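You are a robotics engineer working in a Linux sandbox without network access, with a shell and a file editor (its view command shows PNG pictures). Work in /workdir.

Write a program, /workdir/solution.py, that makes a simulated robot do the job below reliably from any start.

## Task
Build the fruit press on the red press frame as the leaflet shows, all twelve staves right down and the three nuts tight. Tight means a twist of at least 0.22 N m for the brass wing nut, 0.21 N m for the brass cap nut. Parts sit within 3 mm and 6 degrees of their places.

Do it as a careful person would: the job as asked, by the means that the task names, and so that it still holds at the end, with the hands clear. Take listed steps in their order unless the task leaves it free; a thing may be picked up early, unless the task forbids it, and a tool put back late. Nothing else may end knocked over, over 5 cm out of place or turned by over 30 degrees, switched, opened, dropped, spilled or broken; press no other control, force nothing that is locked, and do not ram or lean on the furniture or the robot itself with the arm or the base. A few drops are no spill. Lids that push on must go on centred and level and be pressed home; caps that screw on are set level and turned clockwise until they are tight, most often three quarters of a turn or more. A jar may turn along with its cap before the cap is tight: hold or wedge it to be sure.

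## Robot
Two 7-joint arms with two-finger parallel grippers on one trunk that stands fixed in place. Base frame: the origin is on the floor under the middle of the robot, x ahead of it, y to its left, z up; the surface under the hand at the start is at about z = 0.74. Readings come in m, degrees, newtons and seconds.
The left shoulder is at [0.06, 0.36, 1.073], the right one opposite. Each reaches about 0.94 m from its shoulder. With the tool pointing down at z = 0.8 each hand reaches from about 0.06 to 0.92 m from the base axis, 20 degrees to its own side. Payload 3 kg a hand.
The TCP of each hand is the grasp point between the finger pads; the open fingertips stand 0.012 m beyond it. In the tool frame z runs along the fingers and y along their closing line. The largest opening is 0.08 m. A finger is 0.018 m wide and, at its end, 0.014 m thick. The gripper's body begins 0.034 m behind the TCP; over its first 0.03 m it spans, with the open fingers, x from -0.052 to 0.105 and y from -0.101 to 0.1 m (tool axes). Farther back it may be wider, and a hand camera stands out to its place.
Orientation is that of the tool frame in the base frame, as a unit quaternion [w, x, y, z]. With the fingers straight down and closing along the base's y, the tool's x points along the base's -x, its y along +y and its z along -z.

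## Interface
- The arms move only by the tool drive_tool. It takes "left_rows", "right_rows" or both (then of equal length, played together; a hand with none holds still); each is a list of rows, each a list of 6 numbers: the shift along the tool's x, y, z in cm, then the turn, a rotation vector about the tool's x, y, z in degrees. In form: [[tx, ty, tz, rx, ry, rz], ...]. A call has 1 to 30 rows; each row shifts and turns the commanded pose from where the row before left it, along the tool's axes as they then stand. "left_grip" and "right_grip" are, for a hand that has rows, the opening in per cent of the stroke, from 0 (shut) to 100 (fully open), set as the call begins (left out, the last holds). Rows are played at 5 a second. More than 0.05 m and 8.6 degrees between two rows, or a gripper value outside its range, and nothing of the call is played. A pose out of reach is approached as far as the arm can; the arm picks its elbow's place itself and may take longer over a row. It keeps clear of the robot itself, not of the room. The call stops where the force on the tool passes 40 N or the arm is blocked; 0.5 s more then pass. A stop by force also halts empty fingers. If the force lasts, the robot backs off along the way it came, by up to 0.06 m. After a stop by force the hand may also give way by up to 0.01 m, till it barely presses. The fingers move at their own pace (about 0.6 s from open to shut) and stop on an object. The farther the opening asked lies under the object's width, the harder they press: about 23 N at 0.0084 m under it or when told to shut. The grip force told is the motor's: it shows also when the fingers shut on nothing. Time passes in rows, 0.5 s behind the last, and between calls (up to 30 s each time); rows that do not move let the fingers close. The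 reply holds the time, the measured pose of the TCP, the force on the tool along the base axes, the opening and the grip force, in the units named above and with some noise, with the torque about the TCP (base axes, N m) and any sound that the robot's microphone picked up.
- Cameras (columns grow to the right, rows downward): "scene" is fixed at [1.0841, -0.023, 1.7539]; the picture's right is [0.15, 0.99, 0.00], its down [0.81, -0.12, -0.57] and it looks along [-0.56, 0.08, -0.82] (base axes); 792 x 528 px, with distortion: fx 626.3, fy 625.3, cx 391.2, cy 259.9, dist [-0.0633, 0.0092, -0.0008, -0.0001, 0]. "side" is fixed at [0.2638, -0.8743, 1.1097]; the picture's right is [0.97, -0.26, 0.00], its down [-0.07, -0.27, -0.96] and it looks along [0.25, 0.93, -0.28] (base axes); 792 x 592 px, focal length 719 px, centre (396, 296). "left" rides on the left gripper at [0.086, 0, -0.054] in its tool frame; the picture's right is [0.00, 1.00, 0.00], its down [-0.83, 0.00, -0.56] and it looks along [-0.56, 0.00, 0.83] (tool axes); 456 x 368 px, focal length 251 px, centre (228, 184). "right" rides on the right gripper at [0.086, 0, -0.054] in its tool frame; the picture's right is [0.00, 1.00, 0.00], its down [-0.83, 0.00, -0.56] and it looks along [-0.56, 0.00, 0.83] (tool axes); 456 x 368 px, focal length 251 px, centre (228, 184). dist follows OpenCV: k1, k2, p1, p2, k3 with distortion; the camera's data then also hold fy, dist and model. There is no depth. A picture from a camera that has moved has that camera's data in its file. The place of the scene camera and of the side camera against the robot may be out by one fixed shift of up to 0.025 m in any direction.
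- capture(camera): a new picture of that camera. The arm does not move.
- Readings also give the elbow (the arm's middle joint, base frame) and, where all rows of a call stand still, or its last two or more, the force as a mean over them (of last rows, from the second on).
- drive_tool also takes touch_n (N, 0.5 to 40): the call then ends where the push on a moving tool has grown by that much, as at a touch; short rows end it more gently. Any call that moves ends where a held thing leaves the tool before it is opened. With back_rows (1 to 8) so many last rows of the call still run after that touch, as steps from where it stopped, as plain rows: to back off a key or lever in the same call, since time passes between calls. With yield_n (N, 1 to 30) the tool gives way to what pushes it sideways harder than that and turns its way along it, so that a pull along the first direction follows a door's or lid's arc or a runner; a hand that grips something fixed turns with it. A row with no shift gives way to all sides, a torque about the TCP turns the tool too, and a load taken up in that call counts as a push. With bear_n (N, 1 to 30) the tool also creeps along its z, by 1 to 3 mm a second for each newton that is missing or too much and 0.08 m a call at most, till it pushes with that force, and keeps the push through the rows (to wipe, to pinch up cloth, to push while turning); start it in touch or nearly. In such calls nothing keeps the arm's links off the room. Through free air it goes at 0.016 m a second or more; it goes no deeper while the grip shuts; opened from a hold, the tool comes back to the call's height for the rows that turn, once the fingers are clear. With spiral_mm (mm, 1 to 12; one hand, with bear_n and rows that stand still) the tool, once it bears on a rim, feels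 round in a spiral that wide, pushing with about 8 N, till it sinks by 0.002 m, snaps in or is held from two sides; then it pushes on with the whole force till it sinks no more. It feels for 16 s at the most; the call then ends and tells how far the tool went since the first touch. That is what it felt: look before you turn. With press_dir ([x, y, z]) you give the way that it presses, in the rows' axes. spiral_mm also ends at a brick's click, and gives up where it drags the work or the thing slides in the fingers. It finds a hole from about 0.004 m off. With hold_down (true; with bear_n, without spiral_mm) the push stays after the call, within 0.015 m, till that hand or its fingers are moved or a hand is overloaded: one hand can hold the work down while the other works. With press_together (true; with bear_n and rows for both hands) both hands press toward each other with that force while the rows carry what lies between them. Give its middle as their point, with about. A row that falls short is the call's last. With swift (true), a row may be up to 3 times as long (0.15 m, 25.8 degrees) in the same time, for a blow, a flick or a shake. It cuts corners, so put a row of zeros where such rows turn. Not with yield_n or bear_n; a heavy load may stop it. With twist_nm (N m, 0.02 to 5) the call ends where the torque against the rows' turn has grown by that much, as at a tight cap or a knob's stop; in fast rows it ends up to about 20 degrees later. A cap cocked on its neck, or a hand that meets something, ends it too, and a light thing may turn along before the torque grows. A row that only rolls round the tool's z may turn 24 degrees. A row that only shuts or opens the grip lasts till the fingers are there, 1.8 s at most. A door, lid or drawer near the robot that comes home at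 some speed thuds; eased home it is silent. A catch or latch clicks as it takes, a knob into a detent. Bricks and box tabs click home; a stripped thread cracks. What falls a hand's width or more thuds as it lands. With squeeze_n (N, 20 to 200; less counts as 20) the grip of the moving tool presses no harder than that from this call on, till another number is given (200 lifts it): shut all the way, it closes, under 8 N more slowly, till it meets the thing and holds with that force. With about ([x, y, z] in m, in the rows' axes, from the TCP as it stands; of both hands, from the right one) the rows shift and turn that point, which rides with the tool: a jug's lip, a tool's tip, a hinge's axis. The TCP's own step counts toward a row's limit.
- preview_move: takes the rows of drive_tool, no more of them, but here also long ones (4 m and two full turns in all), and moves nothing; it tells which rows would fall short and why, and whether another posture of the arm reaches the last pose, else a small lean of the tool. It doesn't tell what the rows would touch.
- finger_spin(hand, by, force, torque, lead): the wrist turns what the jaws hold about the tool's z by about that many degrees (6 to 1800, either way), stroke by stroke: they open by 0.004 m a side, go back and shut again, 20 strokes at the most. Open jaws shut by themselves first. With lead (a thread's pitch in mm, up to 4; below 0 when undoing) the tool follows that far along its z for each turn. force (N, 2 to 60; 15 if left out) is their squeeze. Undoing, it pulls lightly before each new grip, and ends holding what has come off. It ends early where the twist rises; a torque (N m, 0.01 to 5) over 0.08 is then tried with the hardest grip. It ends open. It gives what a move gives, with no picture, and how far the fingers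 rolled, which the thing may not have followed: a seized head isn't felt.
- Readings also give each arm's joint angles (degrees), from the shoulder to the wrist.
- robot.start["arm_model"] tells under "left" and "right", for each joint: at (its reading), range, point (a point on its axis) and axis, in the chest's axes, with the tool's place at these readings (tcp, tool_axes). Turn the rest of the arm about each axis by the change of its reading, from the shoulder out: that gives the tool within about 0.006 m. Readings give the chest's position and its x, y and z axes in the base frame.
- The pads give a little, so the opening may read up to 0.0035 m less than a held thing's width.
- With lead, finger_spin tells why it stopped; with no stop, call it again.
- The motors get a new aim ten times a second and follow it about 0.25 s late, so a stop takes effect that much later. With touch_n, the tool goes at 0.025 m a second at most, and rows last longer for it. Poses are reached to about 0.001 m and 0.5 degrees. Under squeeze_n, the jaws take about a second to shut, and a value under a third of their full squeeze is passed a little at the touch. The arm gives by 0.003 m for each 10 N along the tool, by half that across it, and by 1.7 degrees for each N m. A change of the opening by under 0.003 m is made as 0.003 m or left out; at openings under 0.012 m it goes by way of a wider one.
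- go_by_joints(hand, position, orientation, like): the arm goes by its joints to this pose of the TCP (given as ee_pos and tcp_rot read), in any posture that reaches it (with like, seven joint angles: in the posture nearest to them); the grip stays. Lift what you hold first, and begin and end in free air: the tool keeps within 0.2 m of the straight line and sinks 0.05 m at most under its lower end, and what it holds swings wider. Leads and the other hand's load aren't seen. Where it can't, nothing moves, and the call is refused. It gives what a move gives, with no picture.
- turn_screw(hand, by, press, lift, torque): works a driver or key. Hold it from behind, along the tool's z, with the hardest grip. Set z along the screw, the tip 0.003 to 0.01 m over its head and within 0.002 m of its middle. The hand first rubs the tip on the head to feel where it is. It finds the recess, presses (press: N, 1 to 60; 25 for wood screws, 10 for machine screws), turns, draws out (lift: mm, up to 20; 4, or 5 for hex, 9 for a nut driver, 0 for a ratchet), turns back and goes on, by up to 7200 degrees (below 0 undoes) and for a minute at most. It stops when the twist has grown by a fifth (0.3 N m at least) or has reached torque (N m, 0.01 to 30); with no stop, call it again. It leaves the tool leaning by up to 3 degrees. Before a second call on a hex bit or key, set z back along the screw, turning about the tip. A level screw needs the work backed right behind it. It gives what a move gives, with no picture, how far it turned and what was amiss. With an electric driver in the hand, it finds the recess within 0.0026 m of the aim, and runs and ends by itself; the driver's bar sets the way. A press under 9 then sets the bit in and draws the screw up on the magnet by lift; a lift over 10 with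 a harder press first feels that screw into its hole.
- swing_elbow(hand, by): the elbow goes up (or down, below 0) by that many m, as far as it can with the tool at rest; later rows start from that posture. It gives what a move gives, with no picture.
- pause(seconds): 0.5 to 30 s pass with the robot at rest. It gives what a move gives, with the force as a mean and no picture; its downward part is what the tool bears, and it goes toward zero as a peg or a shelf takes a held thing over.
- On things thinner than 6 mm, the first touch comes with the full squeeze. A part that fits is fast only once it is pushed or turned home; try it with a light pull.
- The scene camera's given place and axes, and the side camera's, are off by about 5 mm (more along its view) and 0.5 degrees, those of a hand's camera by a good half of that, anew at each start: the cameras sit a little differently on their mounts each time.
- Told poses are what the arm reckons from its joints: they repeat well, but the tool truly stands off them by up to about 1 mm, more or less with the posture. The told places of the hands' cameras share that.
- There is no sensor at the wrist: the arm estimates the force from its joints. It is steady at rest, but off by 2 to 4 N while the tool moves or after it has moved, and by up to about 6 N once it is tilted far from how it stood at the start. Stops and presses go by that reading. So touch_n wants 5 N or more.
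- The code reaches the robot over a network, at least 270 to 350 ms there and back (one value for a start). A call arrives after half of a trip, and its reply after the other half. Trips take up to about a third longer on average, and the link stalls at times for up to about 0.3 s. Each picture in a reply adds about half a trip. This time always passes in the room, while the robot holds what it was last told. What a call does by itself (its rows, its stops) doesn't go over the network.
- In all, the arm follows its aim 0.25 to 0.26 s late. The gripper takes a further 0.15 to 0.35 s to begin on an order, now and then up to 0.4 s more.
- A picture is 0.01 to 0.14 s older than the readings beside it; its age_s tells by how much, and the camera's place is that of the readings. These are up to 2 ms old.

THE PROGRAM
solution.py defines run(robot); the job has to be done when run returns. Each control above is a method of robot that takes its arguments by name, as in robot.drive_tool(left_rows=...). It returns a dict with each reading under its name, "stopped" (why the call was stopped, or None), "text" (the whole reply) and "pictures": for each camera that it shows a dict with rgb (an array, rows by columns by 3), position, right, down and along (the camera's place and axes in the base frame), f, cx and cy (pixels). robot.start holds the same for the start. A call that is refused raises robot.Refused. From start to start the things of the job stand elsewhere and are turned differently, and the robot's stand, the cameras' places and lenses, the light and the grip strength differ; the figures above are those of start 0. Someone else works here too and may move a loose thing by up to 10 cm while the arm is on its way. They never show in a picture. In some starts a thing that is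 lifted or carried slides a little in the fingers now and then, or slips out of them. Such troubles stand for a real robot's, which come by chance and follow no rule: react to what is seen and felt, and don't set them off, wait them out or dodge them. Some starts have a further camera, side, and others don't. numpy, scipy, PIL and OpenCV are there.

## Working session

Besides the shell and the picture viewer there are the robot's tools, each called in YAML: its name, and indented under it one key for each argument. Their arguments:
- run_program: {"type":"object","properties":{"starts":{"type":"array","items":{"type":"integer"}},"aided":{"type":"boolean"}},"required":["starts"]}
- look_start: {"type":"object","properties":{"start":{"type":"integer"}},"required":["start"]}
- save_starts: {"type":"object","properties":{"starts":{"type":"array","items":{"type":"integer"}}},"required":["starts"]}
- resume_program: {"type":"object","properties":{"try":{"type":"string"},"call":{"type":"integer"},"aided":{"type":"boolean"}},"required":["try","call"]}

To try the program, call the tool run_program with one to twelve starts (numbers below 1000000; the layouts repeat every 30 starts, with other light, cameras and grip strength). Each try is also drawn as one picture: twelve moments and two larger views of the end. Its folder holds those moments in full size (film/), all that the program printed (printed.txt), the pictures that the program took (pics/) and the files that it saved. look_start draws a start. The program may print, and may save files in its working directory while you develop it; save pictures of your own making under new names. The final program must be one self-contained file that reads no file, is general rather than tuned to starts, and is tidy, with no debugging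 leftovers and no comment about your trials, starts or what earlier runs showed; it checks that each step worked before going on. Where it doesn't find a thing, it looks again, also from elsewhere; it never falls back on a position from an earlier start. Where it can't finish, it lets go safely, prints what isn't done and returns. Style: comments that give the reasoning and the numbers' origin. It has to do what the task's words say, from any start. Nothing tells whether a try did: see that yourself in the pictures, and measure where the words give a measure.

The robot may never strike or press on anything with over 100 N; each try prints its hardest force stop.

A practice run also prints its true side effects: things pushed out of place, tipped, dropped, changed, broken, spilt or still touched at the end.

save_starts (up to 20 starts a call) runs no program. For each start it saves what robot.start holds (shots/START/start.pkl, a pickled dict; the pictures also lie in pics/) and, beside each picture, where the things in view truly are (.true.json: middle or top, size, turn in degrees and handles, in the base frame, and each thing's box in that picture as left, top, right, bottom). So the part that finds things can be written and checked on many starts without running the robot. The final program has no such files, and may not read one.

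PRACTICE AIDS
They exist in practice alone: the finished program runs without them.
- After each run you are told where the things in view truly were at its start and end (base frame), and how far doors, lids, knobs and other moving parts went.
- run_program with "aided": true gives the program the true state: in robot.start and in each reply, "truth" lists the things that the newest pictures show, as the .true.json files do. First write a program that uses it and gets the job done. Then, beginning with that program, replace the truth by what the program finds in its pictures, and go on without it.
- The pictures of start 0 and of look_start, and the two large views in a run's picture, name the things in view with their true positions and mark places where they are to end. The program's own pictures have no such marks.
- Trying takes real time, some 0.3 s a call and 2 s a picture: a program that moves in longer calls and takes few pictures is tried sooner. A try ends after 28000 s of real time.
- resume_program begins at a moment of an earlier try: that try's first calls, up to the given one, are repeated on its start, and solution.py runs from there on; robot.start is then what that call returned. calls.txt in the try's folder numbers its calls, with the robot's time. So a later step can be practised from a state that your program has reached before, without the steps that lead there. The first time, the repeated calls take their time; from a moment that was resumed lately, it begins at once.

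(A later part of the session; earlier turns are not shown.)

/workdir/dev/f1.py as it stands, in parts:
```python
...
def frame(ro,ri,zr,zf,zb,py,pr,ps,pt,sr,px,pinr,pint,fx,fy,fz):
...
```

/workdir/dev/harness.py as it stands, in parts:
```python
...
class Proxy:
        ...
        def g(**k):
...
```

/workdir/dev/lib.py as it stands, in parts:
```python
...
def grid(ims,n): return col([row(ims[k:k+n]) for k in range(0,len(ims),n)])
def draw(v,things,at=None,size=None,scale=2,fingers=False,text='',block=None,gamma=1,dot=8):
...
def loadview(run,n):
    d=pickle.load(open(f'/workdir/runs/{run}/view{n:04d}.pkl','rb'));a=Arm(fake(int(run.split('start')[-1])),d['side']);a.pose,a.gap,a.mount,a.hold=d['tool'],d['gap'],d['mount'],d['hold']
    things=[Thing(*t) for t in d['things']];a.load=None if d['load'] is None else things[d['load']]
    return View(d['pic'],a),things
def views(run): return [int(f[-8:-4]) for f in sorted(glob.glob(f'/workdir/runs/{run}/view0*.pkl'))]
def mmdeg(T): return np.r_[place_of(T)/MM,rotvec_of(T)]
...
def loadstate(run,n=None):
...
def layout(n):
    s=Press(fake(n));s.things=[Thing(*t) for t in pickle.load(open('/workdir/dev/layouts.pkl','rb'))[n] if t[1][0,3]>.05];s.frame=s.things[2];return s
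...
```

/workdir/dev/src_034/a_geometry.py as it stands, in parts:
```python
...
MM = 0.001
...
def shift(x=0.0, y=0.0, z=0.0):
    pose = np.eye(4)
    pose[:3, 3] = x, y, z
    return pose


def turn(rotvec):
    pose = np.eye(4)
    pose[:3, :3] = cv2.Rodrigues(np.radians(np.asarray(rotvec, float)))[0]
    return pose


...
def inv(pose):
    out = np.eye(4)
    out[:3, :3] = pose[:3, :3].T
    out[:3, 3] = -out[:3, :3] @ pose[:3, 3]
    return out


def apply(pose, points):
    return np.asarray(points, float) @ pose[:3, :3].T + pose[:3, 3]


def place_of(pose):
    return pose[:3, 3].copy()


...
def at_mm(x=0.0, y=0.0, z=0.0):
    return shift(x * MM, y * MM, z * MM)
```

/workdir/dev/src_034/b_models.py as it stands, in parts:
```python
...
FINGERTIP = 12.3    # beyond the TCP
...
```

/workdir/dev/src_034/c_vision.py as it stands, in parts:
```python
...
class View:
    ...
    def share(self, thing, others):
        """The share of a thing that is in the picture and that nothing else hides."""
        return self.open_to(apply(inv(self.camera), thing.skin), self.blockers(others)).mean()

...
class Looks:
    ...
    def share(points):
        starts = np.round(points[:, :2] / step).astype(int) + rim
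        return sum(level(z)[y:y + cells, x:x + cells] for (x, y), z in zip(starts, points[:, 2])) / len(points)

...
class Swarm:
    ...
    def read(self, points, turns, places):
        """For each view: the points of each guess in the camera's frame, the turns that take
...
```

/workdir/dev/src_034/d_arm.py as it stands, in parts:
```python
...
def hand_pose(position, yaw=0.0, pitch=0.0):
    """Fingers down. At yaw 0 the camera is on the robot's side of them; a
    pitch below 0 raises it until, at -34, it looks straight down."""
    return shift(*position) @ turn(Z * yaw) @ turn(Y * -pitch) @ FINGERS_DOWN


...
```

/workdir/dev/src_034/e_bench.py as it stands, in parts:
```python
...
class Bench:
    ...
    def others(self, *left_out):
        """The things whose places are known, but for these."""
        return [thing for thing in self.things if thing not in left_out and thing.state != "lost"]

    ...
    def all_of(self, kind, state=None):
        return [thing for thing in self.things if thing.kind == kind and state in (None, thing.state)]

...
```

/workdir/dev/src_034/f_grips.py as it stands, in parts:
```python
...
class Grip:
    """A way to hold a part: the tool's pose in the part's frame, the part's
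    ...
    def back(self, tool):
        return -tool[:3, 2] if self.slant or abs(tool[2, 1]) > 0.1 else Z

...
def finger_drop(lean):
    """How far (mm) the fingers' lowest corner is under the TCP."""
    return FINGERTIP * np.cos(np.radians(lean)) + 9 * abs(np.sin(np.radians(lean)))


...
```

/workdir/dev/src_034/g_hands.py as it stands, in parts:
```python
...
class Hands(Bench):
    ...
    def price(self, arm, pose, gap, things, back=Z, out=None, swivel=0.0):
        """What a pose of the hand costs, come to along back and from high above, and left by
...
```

```bash
cd /workdir; cat > dev/t34.py <<'EOF'
exec(open('/workdir/dev/lib.py').read())
ims=[]
for run,n in (('034_start80',552),('034_start82',486),('034_start85',977),('032_start51',None)):
    s=loadstate(run); nut=[t for t in s.all_of('wing nut') if t.state in('loose','lost')][0]
    print(run,nut.state,mmdeg(inv(s.frame.pose)@nut.pose), [(t.kind,t.state,np.round((t.middle-place_of(s.frame.pose))/MM)[:2]) for t in s.things if t.kind in('handle','cap nut','leaflet')], place_of(s.frame.pose))
    vs=[k for k in views(run) if n is None or k<=n][-(4 if n else 40):]
    V=[loadview(run,k)[0] for k in vs]
    V=sorted(V,key=lambda v:-v.share(nut,s.others(nut)))[:3]
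    ims+= [draw(v,[nut],nut.middle,(200,150),2,text=run,block=s.others(),dot=4) for v in V]
cv2.imwrite('/workdir/v/a.png',grid(ims,3))
EOF
OMP_NUM_THREADS=1 python3 dev/t34.py; sed -n '/^def frame_shape/,/^def leaflet_shape/p' src/b_models.py; for a in "80 511 514" "82 448 451"; do set -- $a; sed -n "$2,$3p" runs/034_start$1/log.txt | cut -c1-330; done
```

```text
034_start80 loose [-72.019  57.456   7.785  40.25  102.04  102.176] [('leaflet', 'fixed', array([323.,  67.])), ('handle', 'loose', array([-184.,  408.])), ('cap nut', 'loose', array([  20., -428.]))] [ 0.55 -0.15  0.74]
034_start82 loose [ -37.402 -155.633    5.521   53.299   89.216   90.461] [('leaflet', 'fixed', array([270.,  16.])), ('handle', 'loose', array([-148.,  350.])), ('cap nut', 'loose', array([ -47., -412.]))] [ 0.45  -0.151  0.741]
034_start85 loose [-103.241  -15.941   -0.245    0.416   -1.264  -83.188] [('leaflet', 'fixed', array([247., -54.])), ('handle', 'loose', array([-104.,  381.])), ('cap nut', 'loose', array([-102., -429.]))] [ 0.6  -0.    0.74]
032_start51 loose [-96.077  42.339   8.217  69.859  68.326  68.627] [('leaflet', 'fixed', array([243., -82.])), ('handle', 'loose', array([-138.,  353.])), ('cap nut', 'loose', array([  63., -439.]))] [ 0.5   -0.101  0.741]
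def frame_shape():
    shape = Shape(5.0, "red")
    shape.solid(polygon(103.0, 24), 36.0, TRAY_FLOOR)
    shape.circle(104.0, 55.8)
    shape.circle(100.6, 55.8)
    shape.circle(100.6, TRAY_FLOOR)
    for k in range(24):
        shape.box((100.8, 103.0), both(13.4), (36.0, 55.8), turn(Z * 15 * k), "")
    shape.box((-135.5, -100.0), both(18.7), (39.0, 53.5), edges="")     # spout
    shape.box(both(25.0), both(146.5), (0.0, 8.5), edges="top")
    shape.box((-72.0, 112.0), both(20.0), (0.0, 8.5), edges="")
    shape.colour = Shape.MOTLEY     # the polished steel mirrors what is round it
    for side in (-1, 1):
        post, pin = at_mm(y=side * POST_Y), at_mm(x=side * PIN_X)
        shape.rod(7.85, 8.5, POST_SHOULDER - 2, post, "top side")
        shape.rod(3.6, POST_SHOULDER - 2, POST_TOP - 0.5, post, "")
        shape.circle(3.0, POST_TOP, post)
        shape.rod(4.0, TRAY_FLOOR, PIN_TOP - 2.6, pin, "side")
        shape.circle(2.0, PIN_TOP, pin)
    return shape


def rack_shape():
    shape = Shape(6.0, "wood")
    shape.box(both(132.0), both(25.0), (0.0, RACK_TOP), edges="top side")
    return shape


def stave_shape():
    """x is across its thickness. Both ends are chamfered by 1.8 mm. Only they show
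    how it has slid along its length, so their edges get the more points."""
    shape = Shape(6.0, "wood")
    shape.box(both(5.0), both(13.0), (3.0, STAVE_LENGTH - 3.0), edges="side")
    shape.step = 1.2
    for z in (3.0, STAVE_LENGTH - 3.0):
        shape.loop(rectangle(both(5.0), both(13.0)), z)
    shape.box(both(3.2), both(11.2), (0.0, STAVE_LENGTH), edges="top foot")
    return shape


def lugs_shape(step=2.0):
    """The cage's two lugs, along y."""
    shape = Shape(step, "black")
    for angle in (90, -90):
        shape.box((74.0, 96.9), both(10.8), (0.0, 4.0), turn(Z * angle), "top foot")
        for z in (0.0, 4.0):
            shape.circle(4.5, z, turn(Z * angle) @ at_mm(x=PIN_X))
    return shape


def cage_shape():
    """Two twelve-sided double hoops on six straps."""
    shape = lugs_shape(5.0)
    spread = np.tan(np.radians(15))

    def wall(inner, outer):
        return [(inner, -inner * spread), (outer, -outer * spread),
                (outer, outer * spread), (inner, inner * spread)]

    for k, (low, high) in itertools.product(range(12), ((0.0, 14.2), (70.1, CAGE_TOP))):
        side = turn(Z * (15 + 30 * k))
        shape.solid(wall(72.0, 73.5), low, high, side)
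        shape.solid(wall(58.5, 60.0), low, high, side)
        shape.solid([(62.0, -2.4), (74.5, -5.4), (74.5, 5.4), (62.0, 2.4)], low, high - 2,
                    turn(Z * 30 * k))
        for radius, z in itertools.product((58.5, 73.5), (low, high)):
            half = radius * spread - 2.0
            shape.line((radius, -half, z), (radius, half, z), side)
    for k in range(6):
        shape.box((74.7, 77.3), both(3.9), (0.0, 84.0), turn(Z * 60 * k), "side")
    return shape


def head_shape():
    """The bar (along x) with its spindle and pressing plate."""
    shape = Shape(4.0, "red")
    shape.box(both(140.0), both(14.0), (BAR_FOOT, BAR_TOP))
    for side in (-1, 1):
        shape.circle(4.5, BAR_TOP, at_mm(x=side * POST_Y))
    shape.rod(13.0, BAR_TOP, 65.3, edges="top side")
    shape.rod(12.0, 12.6, BAR_FOOT, edges="")
    shape.colour = "wood"
    shape.rod(55.0, 0.0, 12.6, edges="top foot")
    shape.colour = "white"
    shape.rod(7.0, 65.3, SQUARE_FOOT, edges="side")
    shape.step = 2.0
    shape.box(both(5.0), both(5.0), (SQUARE_FOOT, SQUARE_TOP), edges="top side")
    shape.rod(3.6, SQUARE_TOP, SPINDLE_TOP - 0.5, edges="")
    shape.circle(3.0, SPINDLE_TOP)
    return shape


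def collar_shape():
    shape = Shape(1.5, "white")
    shape.rod(12.0, 0.0, COLLAR_TOP)
    shape.circle(4.0, COLLAR_TOP)
    return shape


def wing_nut_shape():
    """The wings stand out along x."""
    shape = Shape(1.5, "brass")
    shape.rod(HUB_RADIUS, 0.0, 13.1)
    shape.circle(4.1, 13.1)
    shape.circle(4.1, 0.0)
    wing = np.array([(8.0, 3.5), (15.2, 6.4), (WING_TIP_X, WING_TIP_Z), (18.8, 23.6),
                     (13.0, 22.7), (8.0, 14.7)])
    for angle in (0, 180):
        shape.prism(wing, -2.0, 2.0, turn(Z * angle) @ turn(X * 90), "top foot")
    return shape


def handle_shape():
    shape = Shape(2.5, "black")
    shape.box(both(14.0), both(14.0), (0.0, HANDLE_TOP), edges="top side")
    shape.loop(rectangle(both(5.5), both(5.5)), HANDLE_TOP)
    for k in range(4):
        arm = turn(Z * 90 * k)
        shape.rod(6.2, 14.0, 56.0, arm @ at_mm(z=6.0) @ turn(Y * 90), "side")
        shape.box((56.0, 60.0), both(3.0), (3.0, 9.0), arm, "")
    return shape


def cap_nut_shape():
    """A ten-sided knob, with corners on x, over a round foot."""
    shape = Shape(1.5, "brass")
    shape.prism(polygon(13.9, 10), 15.5, CAP_TOP - 0.3, edges="top")
    shape.rod(11.0, 0.0, 11.0, edges="side foot")
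    shape.circle(4.1, 0.0)
    shape.rod(12.0, 11.0, 15.5, edges="")
    return shape


def stud_shape():
    """The end of any of the three threaded studs, from its tip."""
    shape = Shape(1.0, "white")
    shape.circle(3.0, 0.0)
    shape.rod(3.6, -16.0, -1.5, edges="side")
    return shape


def leaflet_shape():
511 1183.9 drive_tool {'left_grip': 0.0, 'left_rows': 5} [0.4236, 0.0034, 0.7576] gap 0.0406 F [1.6, -0.5, -0.7] T [0.26, 0.25, 0.11] q [21.1, 32.1, 19.2, 131.5, -31.0, 20.4, -19.1] None | []
512 1185.3 drive_tool {'left_rows': 3} [0.4236, 0.0039, 0.7879] gap 0.0406 F [3.2, -0.9, -3.6] T [0.16, 0.34, 0.05] q [18.2, 27.5, 22.8, 133.2, -27.7, 23.4, -21.7] None | []
513 1186.9 drive_tool {'left_rows': 20} [0.4238, 0.0036, 0.8796] gap 0.0 F [1.7, -1.0, -2.1] T [0.22, 0.19, 0.2] q [10.5, 14.2, 32.9, 135.3, -14.0, 33.6, -31.7] stopped in row 4 (left hand): the held thing left the tool; the commanded pose is now the measured one | []
514 1189.6 drive_tool {'left_grip': 15.0, 'left_rows': 5} [0.4239, 0.0034, 0.8794] gap 0.012 F [2.1, -1.3, -1.9] T [0.25, 0.24, 0.2] q [10.5, 14.2, 32.9, 135.3, -14.0, 33.6, -31.6] None | []
448 1043.6 drive_tool {'left_grip': 0.0, 'left_rows': 5} [0.3364, -0.2947, 0.7665] gap 0.0125 F [-0.2, 1.8, -0.4] T [-0.24, 0.08, -0.04] q [66.1, 55.7, 3.5, 77.6, -14.1, 53.1, -46.5] None | []
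449 1045.1 drive_tool {'left_rows': 3} [0.3366, -0.2948, 0.7962] gap 0.0125 F [-0.6, 0.5, -2.3] T [-0.07, -0.04, 0.05] q [66.9, 52.3, 2.5, 79.0, -12.5, 55.0, -47.6] None | []
450 1047.1 drive_tool {'left_rows': 30} [0.3365, -0.2946, 0.9412] gap 0.0 F [-1.2, 0.8, -0.8] T [-0.19, -0.12, 0.06] q [65.8, 39.8, 4.4, 78.5, -11.9, 67.9, -49.4] stopped in row 6 (left hand): the held thing left the tool; the commanded pose is now the measured one | ['heard: thud']
451 1049.4 drive_tool {'left_grip': 15.0, 'left_rows': 5} [0.3365, -0.2947, 0.9417] gap 0.012 F [-1.3, 0.5, -0.2] T [-0.12, -0.14, 0.01] q [65.8, 39.8, 4.4, 78.5, -11.9, 67.9, -49.4] None | []
```

View /workdir/v/a.png

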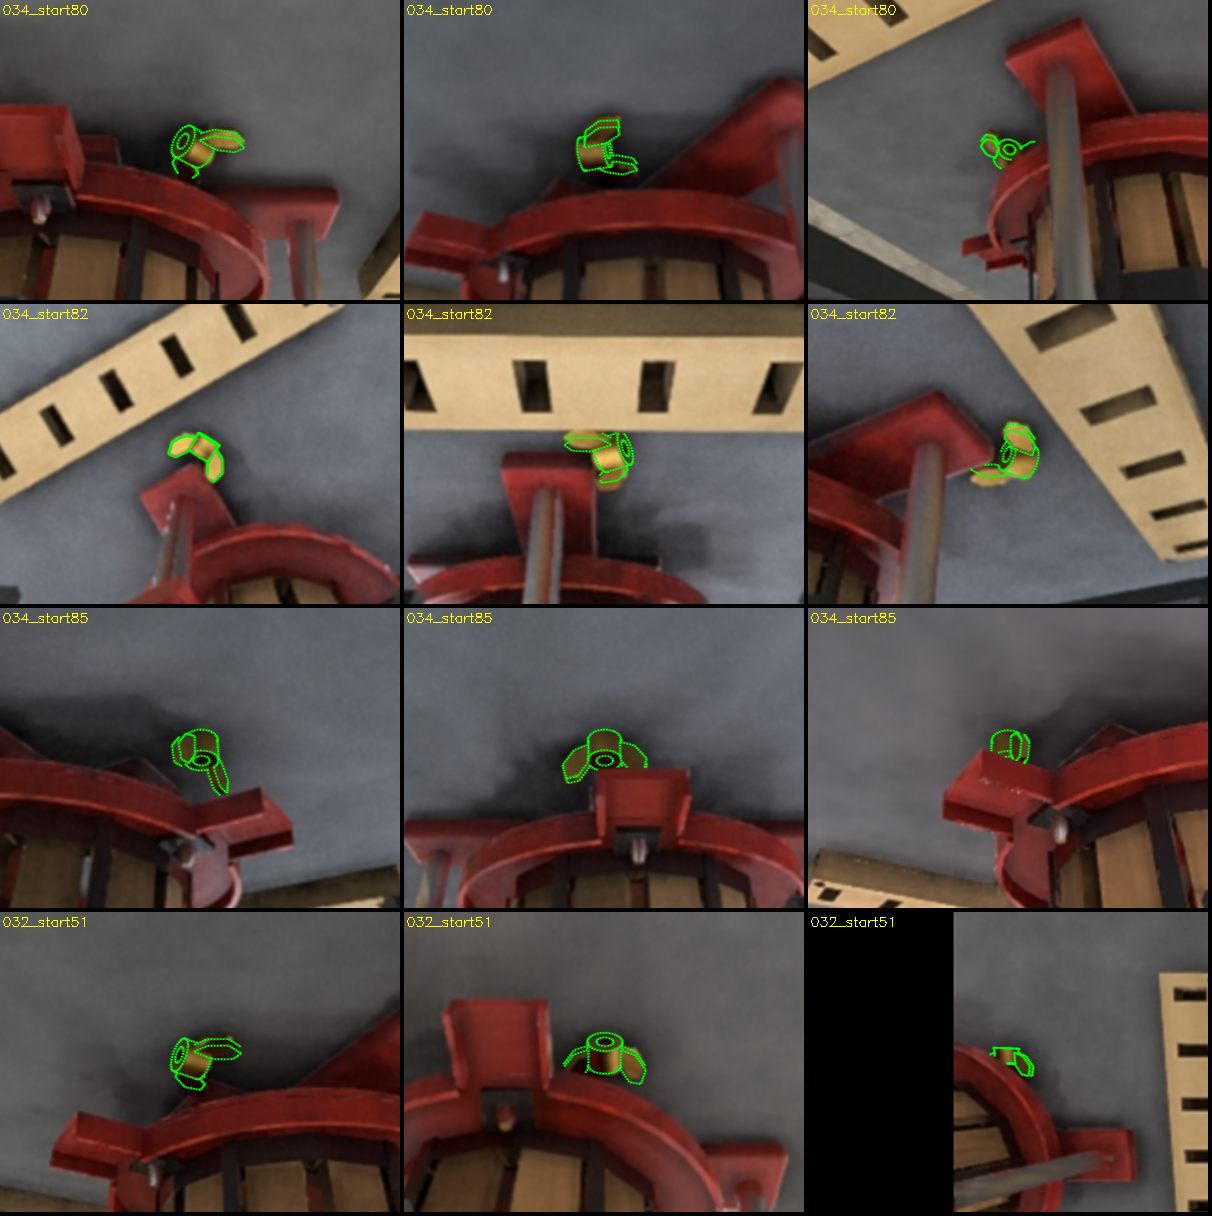

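```bash
cd /workdir; cat src/d_arm.py; sed -n '/^def hand_skin/,/^class Thing/p' src/b_models.py | head -120
```

```text
# --------------------------------------------------------------------------
# The arms.
# --------------------------------------------------------------------------

FINGERS_DOWN = turn(Y * 180)
# The hand camera's place on the tool by the data sheet; calibration corrects it.
NOMINAL_MOUNT = from_axes(Y, (-0.8268, 0, -0.5625), (-0.5625, 0, 0.8268), (0.086, 0, -0.054))
STROKE = 0.08
STILL = [0.0] * 6
REACH = 0.77    # from the shoulder, level, with the fingers down and room to rise
TOUCH = 10      # N: the force reading wanders by up to 4 N while the arm moves


class Trouble(Exception):
    """A step did not work out."""


class Stuck(Trouble):
    """There is no way to go on with a part as things stand."""


class Refusal(Trouble):
    """The robot would not make a move."""


def hand_pose(position, yaw=0.0, pitch=0.0):
    """Fingers down. At yaw 0 the camera is on the robot's side of them; a
    pitch below 0 raises it until, at -34, it looks straight down."""
    return shift(*position) @ turn(Z * yaw) @ turn(Y * -pitch) @ FINGERS_DOWN


def lifted(pose, height):
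    return shift(z=height) @ pose


def between(start, end, step, degrees=8.0, extra_turns=0):
    """Poses along a straight line, start left out. The turn is split into a
    lean and a roll about the tool's z, so the roll can go the long way round."""
    change = inv(start) @ end
    axis = np.cross(Z, change[:3, 2])
    lean = unit(axis) * tilt_of(change) if norm(axis) > 1e-9 else np.zeros(3)
    roll = yaw_of(turn(-lean) @ change) + 360 * extra_turns
    travel = place_of(end) - place_of(start)
    count = max(1, int(np.ceil(max(norm(travel) / step, np.hypot(norm(lean), roll) / degrees))))
    return [shift(*(travel * share)) @ start @ turn(lean * share) @ turn(Z * roll * share)
            for share in np.arange(1, count + 1) / count]


class Arm:
    def __init__(self, robot, side):
        self.robot, self.side = robot, side
        self.sign = 1 if side == "left" else -1
        model = robot.start["arm_model"][side]
        chest = from_axes(*robot.start["chest axes"], robot.start["chest position"])
        self.zero = np.array(model["at"])
        self.limits = np.array(model["range"])
        self.pivots = apply(chest, model["point"])
        self.axes = np.array(model["axis"]) @ chest[:3, :3].T
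        self.axes /= np.linalg.norm(self.axes, axis=1, keepdims=True)
        self.zero_pose = chest @ from_axes(*model["tool_axes"], model["tcp"])
        self.roll_sign = np.sign(self.axes[6] @ self.zero_pose[:3, 2])
        self.shoulder = shift(0.06, self.sign * 0.36, 1.073)
        self.berth = Thing("berth", shift(0.06, self.sign * -0.36, 1.073))
        self.skin = hand_skin(self.sign)
        self.mount = NOMINAL_MOUNT
        self.load = None            # the Thing in the fingers
        self.hold = np.eye(4)       # its pose in the tool's frame
        self.held_gap = 0.0         # the opening with which it was taken
        self.read(robot.start)

    def read(self, reply):
        w, x, y, z = reply[self.side + "_tcp_rot"]
        self.pose = shift(*reply[self.side + "_ee_pos"])
        self.pose[:3, :3] = Rotation.from_quat([x, y, z, w]).as_matrix()
        self.joints = np.array(reply[self.side + "_joint angles"])
        self.gap = reply[self.side + "_finger_gap"]
        self.force = np.array(reply[self.side + "_force"])
        self.torque = np.array(reply[self.side + "_ft_torque"])
        self.stopped = reply["stopped"]
        self.reply = reply
        if self.load:
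            self.load.pose = self.pose @ self.hold

    # ---- kinematics, to foresee reach, joint ends and the links' whereabouts

    def forward(self, joints):
        """The tool's pose and each joint's point and axis."""
        turns = Rotation.from_rotvec(self.axes * (joints - self.zero)[:, None], degrees=True)
        rotation, origin = np.eye(3), np.zeros(3)
        pivots, axes = np.zeros((7, 3)), np.zeros((7, 3))
        for k, matrix in enumerate(turns.as_matrix()):
            pivots[k], axes[k] = rotation @ self.pivots[k] + origin, rotation @ self.axes[k]
            rotation = rotation @ matrix
            origin = pivots[k] - rotation @ self.pivots[k]
        moved = shift(*origin)
        moved[:3, :3] = rotation
        return moved @ self.zero_pose, pivots, axes

    def solve(self, goal, joints, rounds=6, tidy=0.0, swivel=0.0):
        """Joint angles near the given ones that reach goal, or None. With tidy the
        upper arm's roll is also drawn toward swivel; at 0 the elbow is at its highest."""
        if joints is None:
            return None
        for _ in range(rounds):
            pose, pivots, axes = self.forward(joints)
            error = np.r_[place_of(goal) - place_of(pose), 0.3 * np.radians(rotvec_of(goal @ inv(pose)))]
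            if norm(error) < 0.0005 and tidy * abs(joints[2] - swivel) < 0.5:
                break
            jacobian = np.vstack([np.cross(axes, place_of(pose) - pivots).T, 0.3 * axes.T])
            inverse = jacobian.T @ np.linalg.inv(jacobian @ jacobian.T + 1e-4 * np.eye(6))
            wish = tidy * (swivel - joints) * (np.arange(7) == 2)
            step = np.degrees(inverse @ error) + wish - inverse @ jacobian @ wish
            joints = joints + step * min(1.0, 25.0 / max(np.abs(step).max(), 1e-9))
        return joints if norm(error) < 0.002 else None

    def stretch(self, place):
        return norm((place - self.pivots[0])[:2])

    def slack(self, joints):
        """Degrees to the nearest joint end. An all but straight elbow counts as one."""
        if joints is None:
            return -1.0
        return float(min((joints - self.limits[:, 0]).min(), (self.limits[:, 1] - joints).min() + 2,
                         joints[3] - 36.0))

    def natural(self, pose, swivel=0.0):
        """The joint angles for a pose with the elbow up, or swivelled out from there, and the
        wrist's roll nearest its middle; None if there are none with 6 degrees to spare."""
        out = place_of(pose) - self.pivots[0]
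        guess = np.array([-self.sign * np.degrees(np.arctan2(out[1], out[0])), 15, 0, 120, 0, 50, 0.0])
        start = self.forward(guess)[0]
        for waypoint in between(start, pose, 0.15, 30.0):
            guess = self.solve(waypoint, guess, 8, 0.5)
        if guess is None:
            return None
        middle = self.limits[6].mean()
        guess[6] = middle + wrap(guess[6] - middle)
        if swivel:      # an upper arm that stands upright can't take the elbow anywhere by rolling
            guess = self.solve(pose, guess, 20, 0.7, swivel) if self.slack(guess) > 6.0 and guess[1] > 25 else None
        return guess if self.slack(guess) > 6.0 else None

    def balls(self, pose, joints, gap, loaded=True):
        """Hand, fingers, wrist, forearm and load as points with radii."""
        _, pivots, axes = self.forward(joints)
        wrist, elbow = pivots[5], pivots[3]
        # The arms mirror each other: each forearm holds its wrist from the inner side, with a dome there.
        inner, back = -self.sign * np.sign(self.axes[5, 1]) * axes[5], unit(elbow - wrist)
        links = [(apply(pose, Z * -0.2), 48), (apply(pose, Z * -0.25), 48), ((apply(pose, Z * -0.21) + wrist) / 2, 52),
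                 (wrist - 0.01 * inner, 56), (wrist + 0.035 * inner, 61), (wrist + 0.072 * inner, 54),
                 (wrist + 0.08 * inner + 0.08 * back, 50), (wrist + 0.06 * inner + 0.15 * back, 55),
                 (wrist + 0.02 * inner + 0.23 * back, 72), (elbow, 80)]
        links, radii = map(np.array, zip(*links))
        skin = [self.skin, finger_skin(round(gap, 3))]
        if self.load and loaded:
            skin.append(apply(self.hold, shape_skin(self.load.shape)))
        skin = apply(pose, np.vstack(skin))
        return np.vstack([skin, links]), np.r_[np.zeros(len(skin)), radii * MM]

    # ---- motion

    def order(self, control, **options):
        """One call of the robot. A load is lost if the robot says so, or the fingers have all but shut."""
        try:
            self.read(getattr(self.robot, control)(**options))
        except self.robot.Refused as refusal:
            raise Refusal(f"a move was refused: {refusal}") from refusal
        if self.load and (self.gap < self.held_gap / 3 or "left the tool" in (self.stopped or "")):
            lost, self.load = self.load, None
            lost.state = "lost"
            raise Trouble(f"the {lost.kind} slipped out of the {self.side} hand")

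    def drive(self, rows, opening=None, **options):
        """Plays rows, 30 to a call; tells whether they ran to their end."""
        if opening is not None:
            options[self.side + "_grip"] = float(np.clip(100 * opening / STROKE, 0, 100))
        options = {name: value for name, value in options.items() if value is not None}
        for first in range(0, len(rows), 30):
            options[self.side + "_rows"] = [[float(value) for value in row] for row in rows[first:first + 30]]
            self.order("drive_tool", **options)
            if self.stopped:
                return False
        return True

    def place_elbow(self, goal, swivel):
        """The arm picks its elbow's place itself, and that drifts from move to move. This brings back
        the posture that leads down to the planned one at goal. A swing keeps the tool at rest but ends
        up to 50 mm short; going by the joints is exact, and keeps the tool near in steps of 80 mm."""
        pose = {"position": self.reply[self.side + "_ee_pos"], "orientation": self.reply[self.side + "_tcp_rot"]}
        posture = self.solve(self.pose, self.natural(goal, swivel), 20)

        def astray():
            return 0.0 if posture is None else norm(self.forward(posture)[1][3] - self.forward(self.joints)[1][3])

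        with contextlib.suppress(Refusal):
            if astray() > 0.07 and not swivel:
                self.order("swing_elbow", hand=self.side, by=0.3)
            for _ in range(4):
                if astray() > 0.025:
                    like = self.joints + (posture - self.joints) / np.ceil(astray() / 0.08)
                    self.order("go_by_joints", hand=self.side, like=like.tolist(), **pose)
                    if swivel or astray() > 0.025: say('elbow', swivel, self.joints, round(astray(), 3))  #DEV

    def follow(self, poses, opening=None, rest=2, **options):
        """Moves through poses, then rests: the arm is 0.25 s behind its aim."""
        steps = [inv(a) @ b for a, b in zip([self.pose] + poses, poses)]
        rows = [[*(place_of(step) * 100), *rotvec_of(step)] for step in steps]
        return self.drive(rows + [STILL] * rest, opening, **options)

    def slide(self, vector, step=0.01, opening=None, rest=2, **options):
        """Shifts the commanded pose by a vector of the base frame."""
        count = max(1, int(np.ceil(norm(vector) / step)))
        row = [*(self.pose[:3, :3].T @ vector * 100 / count), 0, 0, 0]
        return self.drive([row] * count + [STILL] * rest, opening, **options)

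    def roll_room(self, way=1):
        """How far the wrist can still roll clockwise, seen from above (or, with -1, back)."""
        return abs(self.limits[6, int(way * self.roll_sign > 0)] - self.joints[6]) - 14.0

    def roll(self, degrees, step=20.0, rest=2, **options):
        """Rolls about the fingers' axis, and tells how far it really went."""
        count = max(1, int(np.ceil(abs(degrees) / step)))
        pose, wrist = self.pose, self.joints[6]
        self.drive([[0, 0, 0, 0, 0, degrees / count]] * count + [STILL] * rest, **options)
        rough = self.roll_sign * (self.joints[6] - wrist)
        return rough + wrap(yaw_of(inv(pose) @ self.pose) - rough)

    def set_grip(self, opening, **options):
        """The fingers need up to 0.75 s to start and 0.6 s to travel."""
        self.drive([STILL] * 5, opening, **options)

    def viewpoint(self, target, distance, yaw, pitch):
        """The hand's pose with target in the middle of its picture. The yaw counts from the arm's own side."""
        pose = hand_pose((0, 0, 0), self.sign * yaw, pitch)
        return shift(*(target - apply(pose @ self.mount, Z * distance))) @ pose

    def look(self):
        picture = self.robot.capture(camera=self.side)["pictures"][self.side]
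        return View(picture, self)
def hand_skin(side):
    """The hand behind the fingers: its slim body, the lump opposite the camera,
    the camera on its stalk, and the round last link, whose button block stands
    out aslant toward the arm's own side (1 left, -1 right)."""
    link = [np.column_stack([polygon(45 * MM, 30), np.full(30, z * MM)]) for z in range(-160, -99, 10)]
    block = apply(turn(Z * (180 - 45 * side)), box_skin((40, 89), both(25), (-152, -106)))
    return np.vstack([
        box_skin(both(20), both(101), (-44, -34)), box_skin(both(24), both(102), (-80, -46)),
        box_skin(both(28), both(102), (-130, -84), 10), box_skin((-52, -24), both(20), (-96, -45)),
        box_skin((68, 106), both(18), (-74, -35)), box_skin((30, 68), both(8), (-100, -66)), block, *link])


@functools.lru_cache(maxsize=32)
def finger_skin(gap):
    half = gap / MM / 2
    one = np.vstack([box_skin(both(9), (half, half + 14.4), (-6, FINGERTIP), 5),
                     box_skin(both(10.5), (half + 8, half + 20), (-18, -6), 6),
                     box_skin(both(10.5), (half + 8, half + 27), (-34, -18), 8)])
    return np.vstack([one, one * (1, -1, 1)])


@functools.cache
def shape_skin(shape):
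    """Points over a part, to keep it clear of the others while it is carried."""
    points = np.vstack([shape.corners(), shape.points])
    _, first = np.unique(np.round(points / (6 * MM)), axis=0, return_index=True)
    return points[first]


SHAPES = {"frame": frame_shape(), "rack": rack_shape(), "leaflet": leaflet_shape(),
          "cage": cage_shape(), "stave": stave_shape(), "head": head_shape(),
          "collar": collar_shape(), "wing nut": wing_nut_shape(), "handle": handle_shape(),
          "cap nut": cap_nut_shape(), "stud": stud_shape(), "surround": surround_shape(),
          "lugs": lugs_shape(), "pedestal": pedestal_shape(), "berth": pedestal_shape(25.0)}


class Thing:
```

```bash
cd /workdir; cat > dev/t35.py <<'EOF'
exec(open('/workdir/dev/lib.py').read())
def stances(thing):
    skin=thing.skin; point=thing.middle; top=skin[:,2].max(); G=[]
    for yaw,lean,side,off in itertools.product(range(0,360,15),(0,10,-10,20,-20,34,48,54,60),(0,1,-1),(0,8,-8)):
        tool=hand_pose((*point[:2],top+(finger_drop(lean)+2)*MM),yaw,-lean)
        # lowest corner over the point
        corner=apply(tool,np.array([-9*np.sign(lean),0,FINGERTIP])*MM)
        tool=shift(*(point-corner)[:2],0)@shift(*(turn(Z*yaw)[:3,0]*off*MM))@tool@at_mm(y=side*47)
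        G.append((Grip(inv(thing.pose)@tool,0,0.08*abs(side),abs(lean)/200,lean>20),yaw,lean,side,off))
    return G
for run in ('034_start80','034_start82','034_start85','032_start51'):
    s=loadstate(run); nut=[t for t in s.all_of('wing nut') if t.state in('loose','lost')][0]; things=s.others(nut)
    t0=time.time(); out=[]
    for g,*k in stances(nut):
        tool=nut.pose@g.pose
        for arm in s.arms:
            for sw in (0,25,-25):
                p=s.price(arm,tool,g.opening,things,g.back(tool),None,sw)
                if p<np.inf: out.append((round(p,2),arm.side,*k,sw)); break
    print(run,len(out),round(time.time()-t0),sorted(out)[:14])
EOF
OMP_NUM_THREADS=1 python3 dev/t35.py
```

```text
034_start80 0 4 []
034_start82 0 5 []
034_start85 0 3 []
032_start51 0 3 []
```

```bash
cd /workdir; cat > /tmp/l.py <<'EOF'
exec(open('/workdir/dev/lib.py').read())
for n in range(30):
    s=layout(n); c=place_of(s.frame.pose)
    print(n,np.round(c[:2],2),[(t.kind[:4],*np.round((t.middle-c)[:2]/MM).astype(int).tolist()) for t in s.things if t.kind in('cap nut','handle','wing nut','collar')])
EOF
OMP_NUM_THREADS=1 python3 /tmp/l.py; grep -n "def ring" -A6 src/*.py; sed -n '/^class Thing/,/^def clearance/p' src/b_models.py; cat dev/harness.py dev/res.sh
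```

```text
0 [0.55 0.  ] [('coll', -148, 109), ('coll', 147, -48), ('hand', -136, 356), ('cap ', 28, -432), ('wing', -226, 70), ('wing', -163, -127)]
1 [ 0.65 -0.15] [('coll', -132, -113), ('coll', -209, -219), ('hand', -92, 461), ('cap ', -153, -417), ('wing', -147, 1), ('wing', -169, 143)]
2 [ 0.5  -0.05] [('coll', 72, 159), ('coll', -61, -135), ('hand', -158, 319), ('cap ', -48, -401), ('wing', -182, 117), ('wing', -154, -62)]
3 [ 0.6 -0.1] [('coll', -69, 292), ('coll', -191, 60), ('hand', -47, 489), ('cap ', 23, -416), ('wing', -145, -66), ('wing', -203, 248)]
4 [ 0.5  -0.05] [('coll', 92, -80), ('coll', -72, 127), ('hand', -109, 404), ('cap ', -43, -428), ('wing', -150, 80), ('wing', -178, -128)]
5 [ 0.55 -0.05] [('coll', -116, 149), ('coll', -156, -143), ('cap ', -152, -317), ('wing', -117, 88), ('wing', -179, -43), ('hand', -110, 380)]
6 [ 0.55 -0.1 ] [('coll', -29, 259), ('coll', 107, -125), ('hand', -89, 463), ('cap ', -121, -413), ('wing', -106, 100), ('wing', -103, -67)]
7 [ 0.55 -0.05] [('coll', 109, 124), ('coll', -130, 151), ('cap ', -20, -469), ('wing', -69, -139), ('wing', -201, 119), ('hand', -110, 380)]
8 [0.6 0. ] [('coll', -130, 120), ('coll', -72, -116), ('hand', -142, 322), ('cap ', -36, -447), ('wing', -148, -100), ('wing', -195, 84)]
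9 [ 0.55 -0.15] [('coll', 168, 131), ('coll', -187, 43), ('hand', -128, 355), ('cap ', -68, -463), ('wing', -122, 52), ('wing', -108, -65)]
10 [0.5 0. ] [('coll', -148, 77), ('coll', -210, 236), ('cap ', -86, -465), ('wing', -166, -127), ('wing', -189, -15), ('hand', -110, 380)]
11 [0.55 0.  ] [('coll', -185, -58), ('coll', -122, -117), ('hand', -99, 364), ('cap ', -92, -430), ('wing', -120, 94), ('wing', -187, -144)]
12 [0.45 0.  ] [('coll', -148, 150), ('coll', 131, -63), ('hand', -127, 359), ('cap ', -160, -422), ('wing', -149, -133), ('wing', -197, 198)]
13 [0.45 0.05] [('coll', 187, 62), ('coll', -167, 18), ('hand', -120, 430), ('cap ', -75, -457), ('wing', -106, -100), ('wing', -133, 127)]
14 [ 0.6 -0.1] [('coll', 112, 65), ('coll', -119, 54), ('hand', -136, 448), ('cap ', -182, -455), ('wing', -188, 15), ('wing', -192, -122)]
15 [ 0.5 -0.1] [('coll', -109, 49), ('coll', -165, 27), ('hand', -174, 384), ('cap ', -52, -433), ('wing', -125, -80), ('wing', -96, 116)]
16 [0.5  0.05] [('coll', -162, 21), ('coll', 150, -113), ('hand', -91, 381), ('cap ', 81, -440), ('wing', -110, -67), ('wing', -208, 232)]
17 [0.55 0.  ] [('coll', -67, 97), ('coll', 66, -147), ('hand', -150, 381), ('cap ', 28, -456), ('wing', -105, -86), ('wing', -200, 34)]
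18 [ 0.45 -0.1 ] [('coll', -128, 81), ('hand', -120, 412), ('wing', -201, 83), ('wing', -197, -99), ('coll', -200, -120)]
19 [ 0.6 -0.2] [('coll', 168, -50), ('coll', -112, -121), ('hand', -168, 353), ('cap ', -28, -301), ('wing', -194, -70), ('wing', -115, 65)]
20 [ 0.55 -0.15] [('coll', -115, 36), ('coll', -164, -60), ('hand', -183, 408), ('cap ', 19, -427), ('wing', -147, -123), ('wing', -124, 146)]
21 [ 0.5 -0.1] [('coll', -217, -73), ('coll', -213, -216), ('hand', -138, 351), ('cap ', 64, -440), ('wing', -92, 121), ('wing', -204, -129)]
22 [ 0.45 -0.15] [('coll', -139, -78), ('coll', 111, -128), ('hand', -150, 349), ('cap ', -49, -410), ('wing', -162, 47), ('wing', -200, -60)]
23 [ 0.55 -0.1 ] [('coll', -129, 56), ('coll', -82, -85), ('hand', -120, 401), ('cap ', -85, -317), ('wing', -131, -42), ('wing', -155, 112)]
24 [0.5 0. ] [('coll', -165, -37), ('coll', -223, 50), ('hand', -81, 389), ('cap ', -98, -456), ('wing', -79, 100), ('wing', -132, -145)]
25 [0.6 0. ] [('coll', -236, -130), ('coll', 102, 117), ('hand', -102, 379), ('cap ', -104, -428), ('wing', -145, 42), ('wing', -93, -99)]
26 [ 0.6 -0.1] [('coll', 7, 308), ('coll', -107, -120), ('hand', -71, 404), ('wing', -146, 139), ('wing', -184, -134)]
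27 [ 0.5 -0.1] [('coll', -126, 33), ('coll', -125, 96), ('hand', -163, 313), ('cap ', 39, -467), ('wing', -94, -119), ('wing', -200, -60)]
28 [0.6  0.05] [('coll', -122, 88), ('coll', -92, 148), ('hand', -159, 349), ('cap ', 78, -443), ('wing', -179, -90), ('wing', -204, 10)]
29 [ 0.6  -0.05] [('coll', -208, -200), ('coll', 117, -87), ('hand', -184, 403), ('cap ', 55, -460), ('wing', -170, 1), ('wing', -200, -60)]
src/c_vision.py:244:def ring(radius, z, count=12, start=0.0):
src/c_vision.py-245-    return np.column_stack([polygon(radius, count, start), np.full(count, z)])
src/c_vision.py-246-
src/c_vision.py-247-
src/c_vision.py-248-def spread_out(xs, ys, z):
src/c_vision.py-249-    return np.array([(x, y, z) for x in xs for y in ys], float)
src/c_vision.py-250-
class Thing:
    """Something on the table. Its state is "fixed", or for a part "loose" (or "lost",
    while its pose is not known), then "started" (a nut on its thread) and "built in"."""

    def __init__(self, kind, pose, state="loose"):
        self.kind, self.pose, self.state = kind, pose, state
        self.shape = SHAPES[kind]
        self.seat = None                # where a part belongs
        self.home = pose                # where it was last taken from
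        self.moves = 0                  # how often it has been set out
        self.edges = self.colour = 0.0  # how well these matched when it was seen
        self.arm = None                 # of a started nut: who turns it,
        self.turned = 0.0               # how far it has been turned,
        self.twists = []                # and the twist read on the way

    @property
    def rating(self):
        return (self.edges + self.colour) / 2

    @property
    def convincing(self):
        """A part that is really there rates 0.55 to 0.9, and mere clutter under 0.4. The glossy
        handle mirrors the table and rates less. Polished metal may mirror any colour, so very
        good edges make up for a poor one; a collar's flat top may show none of its own at all."""
        mark = 0.43 if self.kind == "handle" else 0.48
        mirrors = self.edges > 0.56 if self.kind == "collar" else self.edges > 0.72 and self.colour > 0.1
        return min(self.rating, self.edges) > mark or mirrors

    @property
    def middle(self):
        return apply(self.pose, np.mean(self.shape.bounds(), axis=0))

    @property
    def radius(self):
        return norm(np.ptp(self.shape.bounds(), axis=0)) / 2

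    @property
    def skin(self):
        return apply(self.pose, shape_skin(self.shape))

    @property
    def upright(self):
        return tilt_of(self.pose) < 20.0

    @property
    def on_its_side(self):
        """Whether it is a wing nut that lies on its hub, rolled onto a wing or not."""
        return self.kind == "wing nut" and abs(self.pose[2, 1]) > 0.88 and abs(self.pose[2, 2]) < 0.2

    def upended(self):
        """Its pose upside down in the same place."""
        return self.pose @ shift(z=self.shape.bounds()[1][2]) @ turn(X * 180)


def clearance(points, radii, things, enough=0.03):


# ---------------- dev harness ----------------
import pickle, os, time as _time
np.set_printoptions(precision=2, suppress=True, linewidth=200)
RESUME=None
class Proxy:
    def __init__(s, robot, start, n=0): s.r=robot; s.start=start; s.Refused=robot.Refused; s.n=n; s.t=0; s.shop=None; s.log=open('log.txt','w')
    def __getattr__(s, name):
        f=getattr(s.r,name)
        def g(**k):
            s.n+=1; r=f(**k); s.t=r.get('time',s.t)
            kk={a:(len(b) if a.endswith('rows') else b) for a,b in k.items()}
            side='left' if 'left_rows' in k or 'left' in(k.get('hand'),k.get('camera')) else 'right'
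            print(s.n,s.t,name,kk,r.get(side+'_ee_pos'),'gap',r.get(side+'_finger_gap'),'F',r.get(side+'_force'),'T',r.get(side+'_ft_torque'),'q',r.get(side+'_joint angles'),r.get('stopped'),'|',[l for l in r['text'].split('\n') if not l.startswith(('left','right','chest','time','stopped','taken'))],file=s.log,flush=True)
            if name=='capture' and s.shop:
                a=s.shop.arms[side=='right']
                pickle.dump(dict(side=side,tool=a.pose,gap=a.gap,mount=a.mount,hold=a.hold,load=s.shop.things.index(a.load) if a.load else None,things=[(t.kind,t.pose,t.state) for t in s.shop.things],pic=r['pictures'][side]),open(f'view{s.n:04d}.pkl','wb'))
            return r
        return g
SAY=open('say.txt','w')
def say(*a): print(f'[{PX.n} {PX.t:.0f}s]',*[x[x.find(':')+2:][17:50] if isinstance(x,str) and x.startswith('stopped') else ' '.join(str(np.round(x,1)).split()) if isinstance(x,np.ndarray) else x for x in a],flush=True,file=SAY)
def mmdeg(T): return np.r_[place_of(T)/MM,rotvec_of(T)]
def save(shop):
    idx=lambda t: None if t is None else shop.things.index(t)
    pickle.dump(dict(start={k:v for k,v in PX.start.items() if k!='pictures'},things=[{k:v and v.side if k=='arm' else v for k,v in t.__dict__.items() if k!='shape'} for t in shop.things],frame=idx(shop.frame),table=shop.table,active=shop.active and shop.active.side,
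        arms=[(a.mount,a.hold,idx(a.load),{k:v for k,v in a.reply.items() if k!='pictures'}) for a in shop.arms]),open(f'state{PX.n:04d}.pkl','wb'))
def begin(robot, cls, resume=None):
    global PX
    resume=resume or (RESUME if robot.start['time']>1 else None)
    if resume:
        class cls(cls):
            def attempt(s,f,*a):
                if f.__name__=='survey' or (a and getattr(a[0],'state','')=='built in') or (f.__name__=='clear_away' and not s.all_of(a[0][-1],'loose')): return True
                return super().attempt(f,*a)
            def give_seats(s): pass
    if not resume:
        PX=Proxy(robot,robot.start); shop=PX.shop=cls(PX); return shop
    d=pickle.load(open(f'/workdir/runs/{resume[0]}/state{resume[1]:04d}.pkl','rb'))
    PX=Proxy(robot,d['start'],resume[1]); shop=PX.shop=cls(PX); shop.things=[]
    for t in d['things']:
        o=Thing(t['kind'],t['pose']); t.pop('rating',0); o.__dict__.update(t); shop.things.append(o); o.arm=shop.arms[t['arm']=='right'] if t.get('arm') else None
    shop.frame=shop.things[d['frame']]; shop.table=d['table']; shop.active=shop.arms[d['active']=='right']
    for a,(m,h,l,r) in zip(shop.arms,d['arms']):
        a.mount,a.hold,a.load=m,h,None if l is None else shop.things[l]; a.read(r)
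    return shop
def steps(s,*fs):
    import traceback
    try:
        for f in fs: f();save(s);say('done',f.__name__)
    except Exception:
        say(traceback.format_exc());save(s);print('FAILED',traceback.format_exc().splitlines()[-1])
# res.sh run call [extra.py]: dev build that resumes from a saved state
cd /workdir; r=$(basename $(ls -d runs/$1* | head -1)); echo "RESUME=('$r',$2)" > /tmp/res.py; sh dev/build.sh dev/harness.py /tmp/res.py $3; ls runs/$r/state$(printf %04d $2).pkl
```

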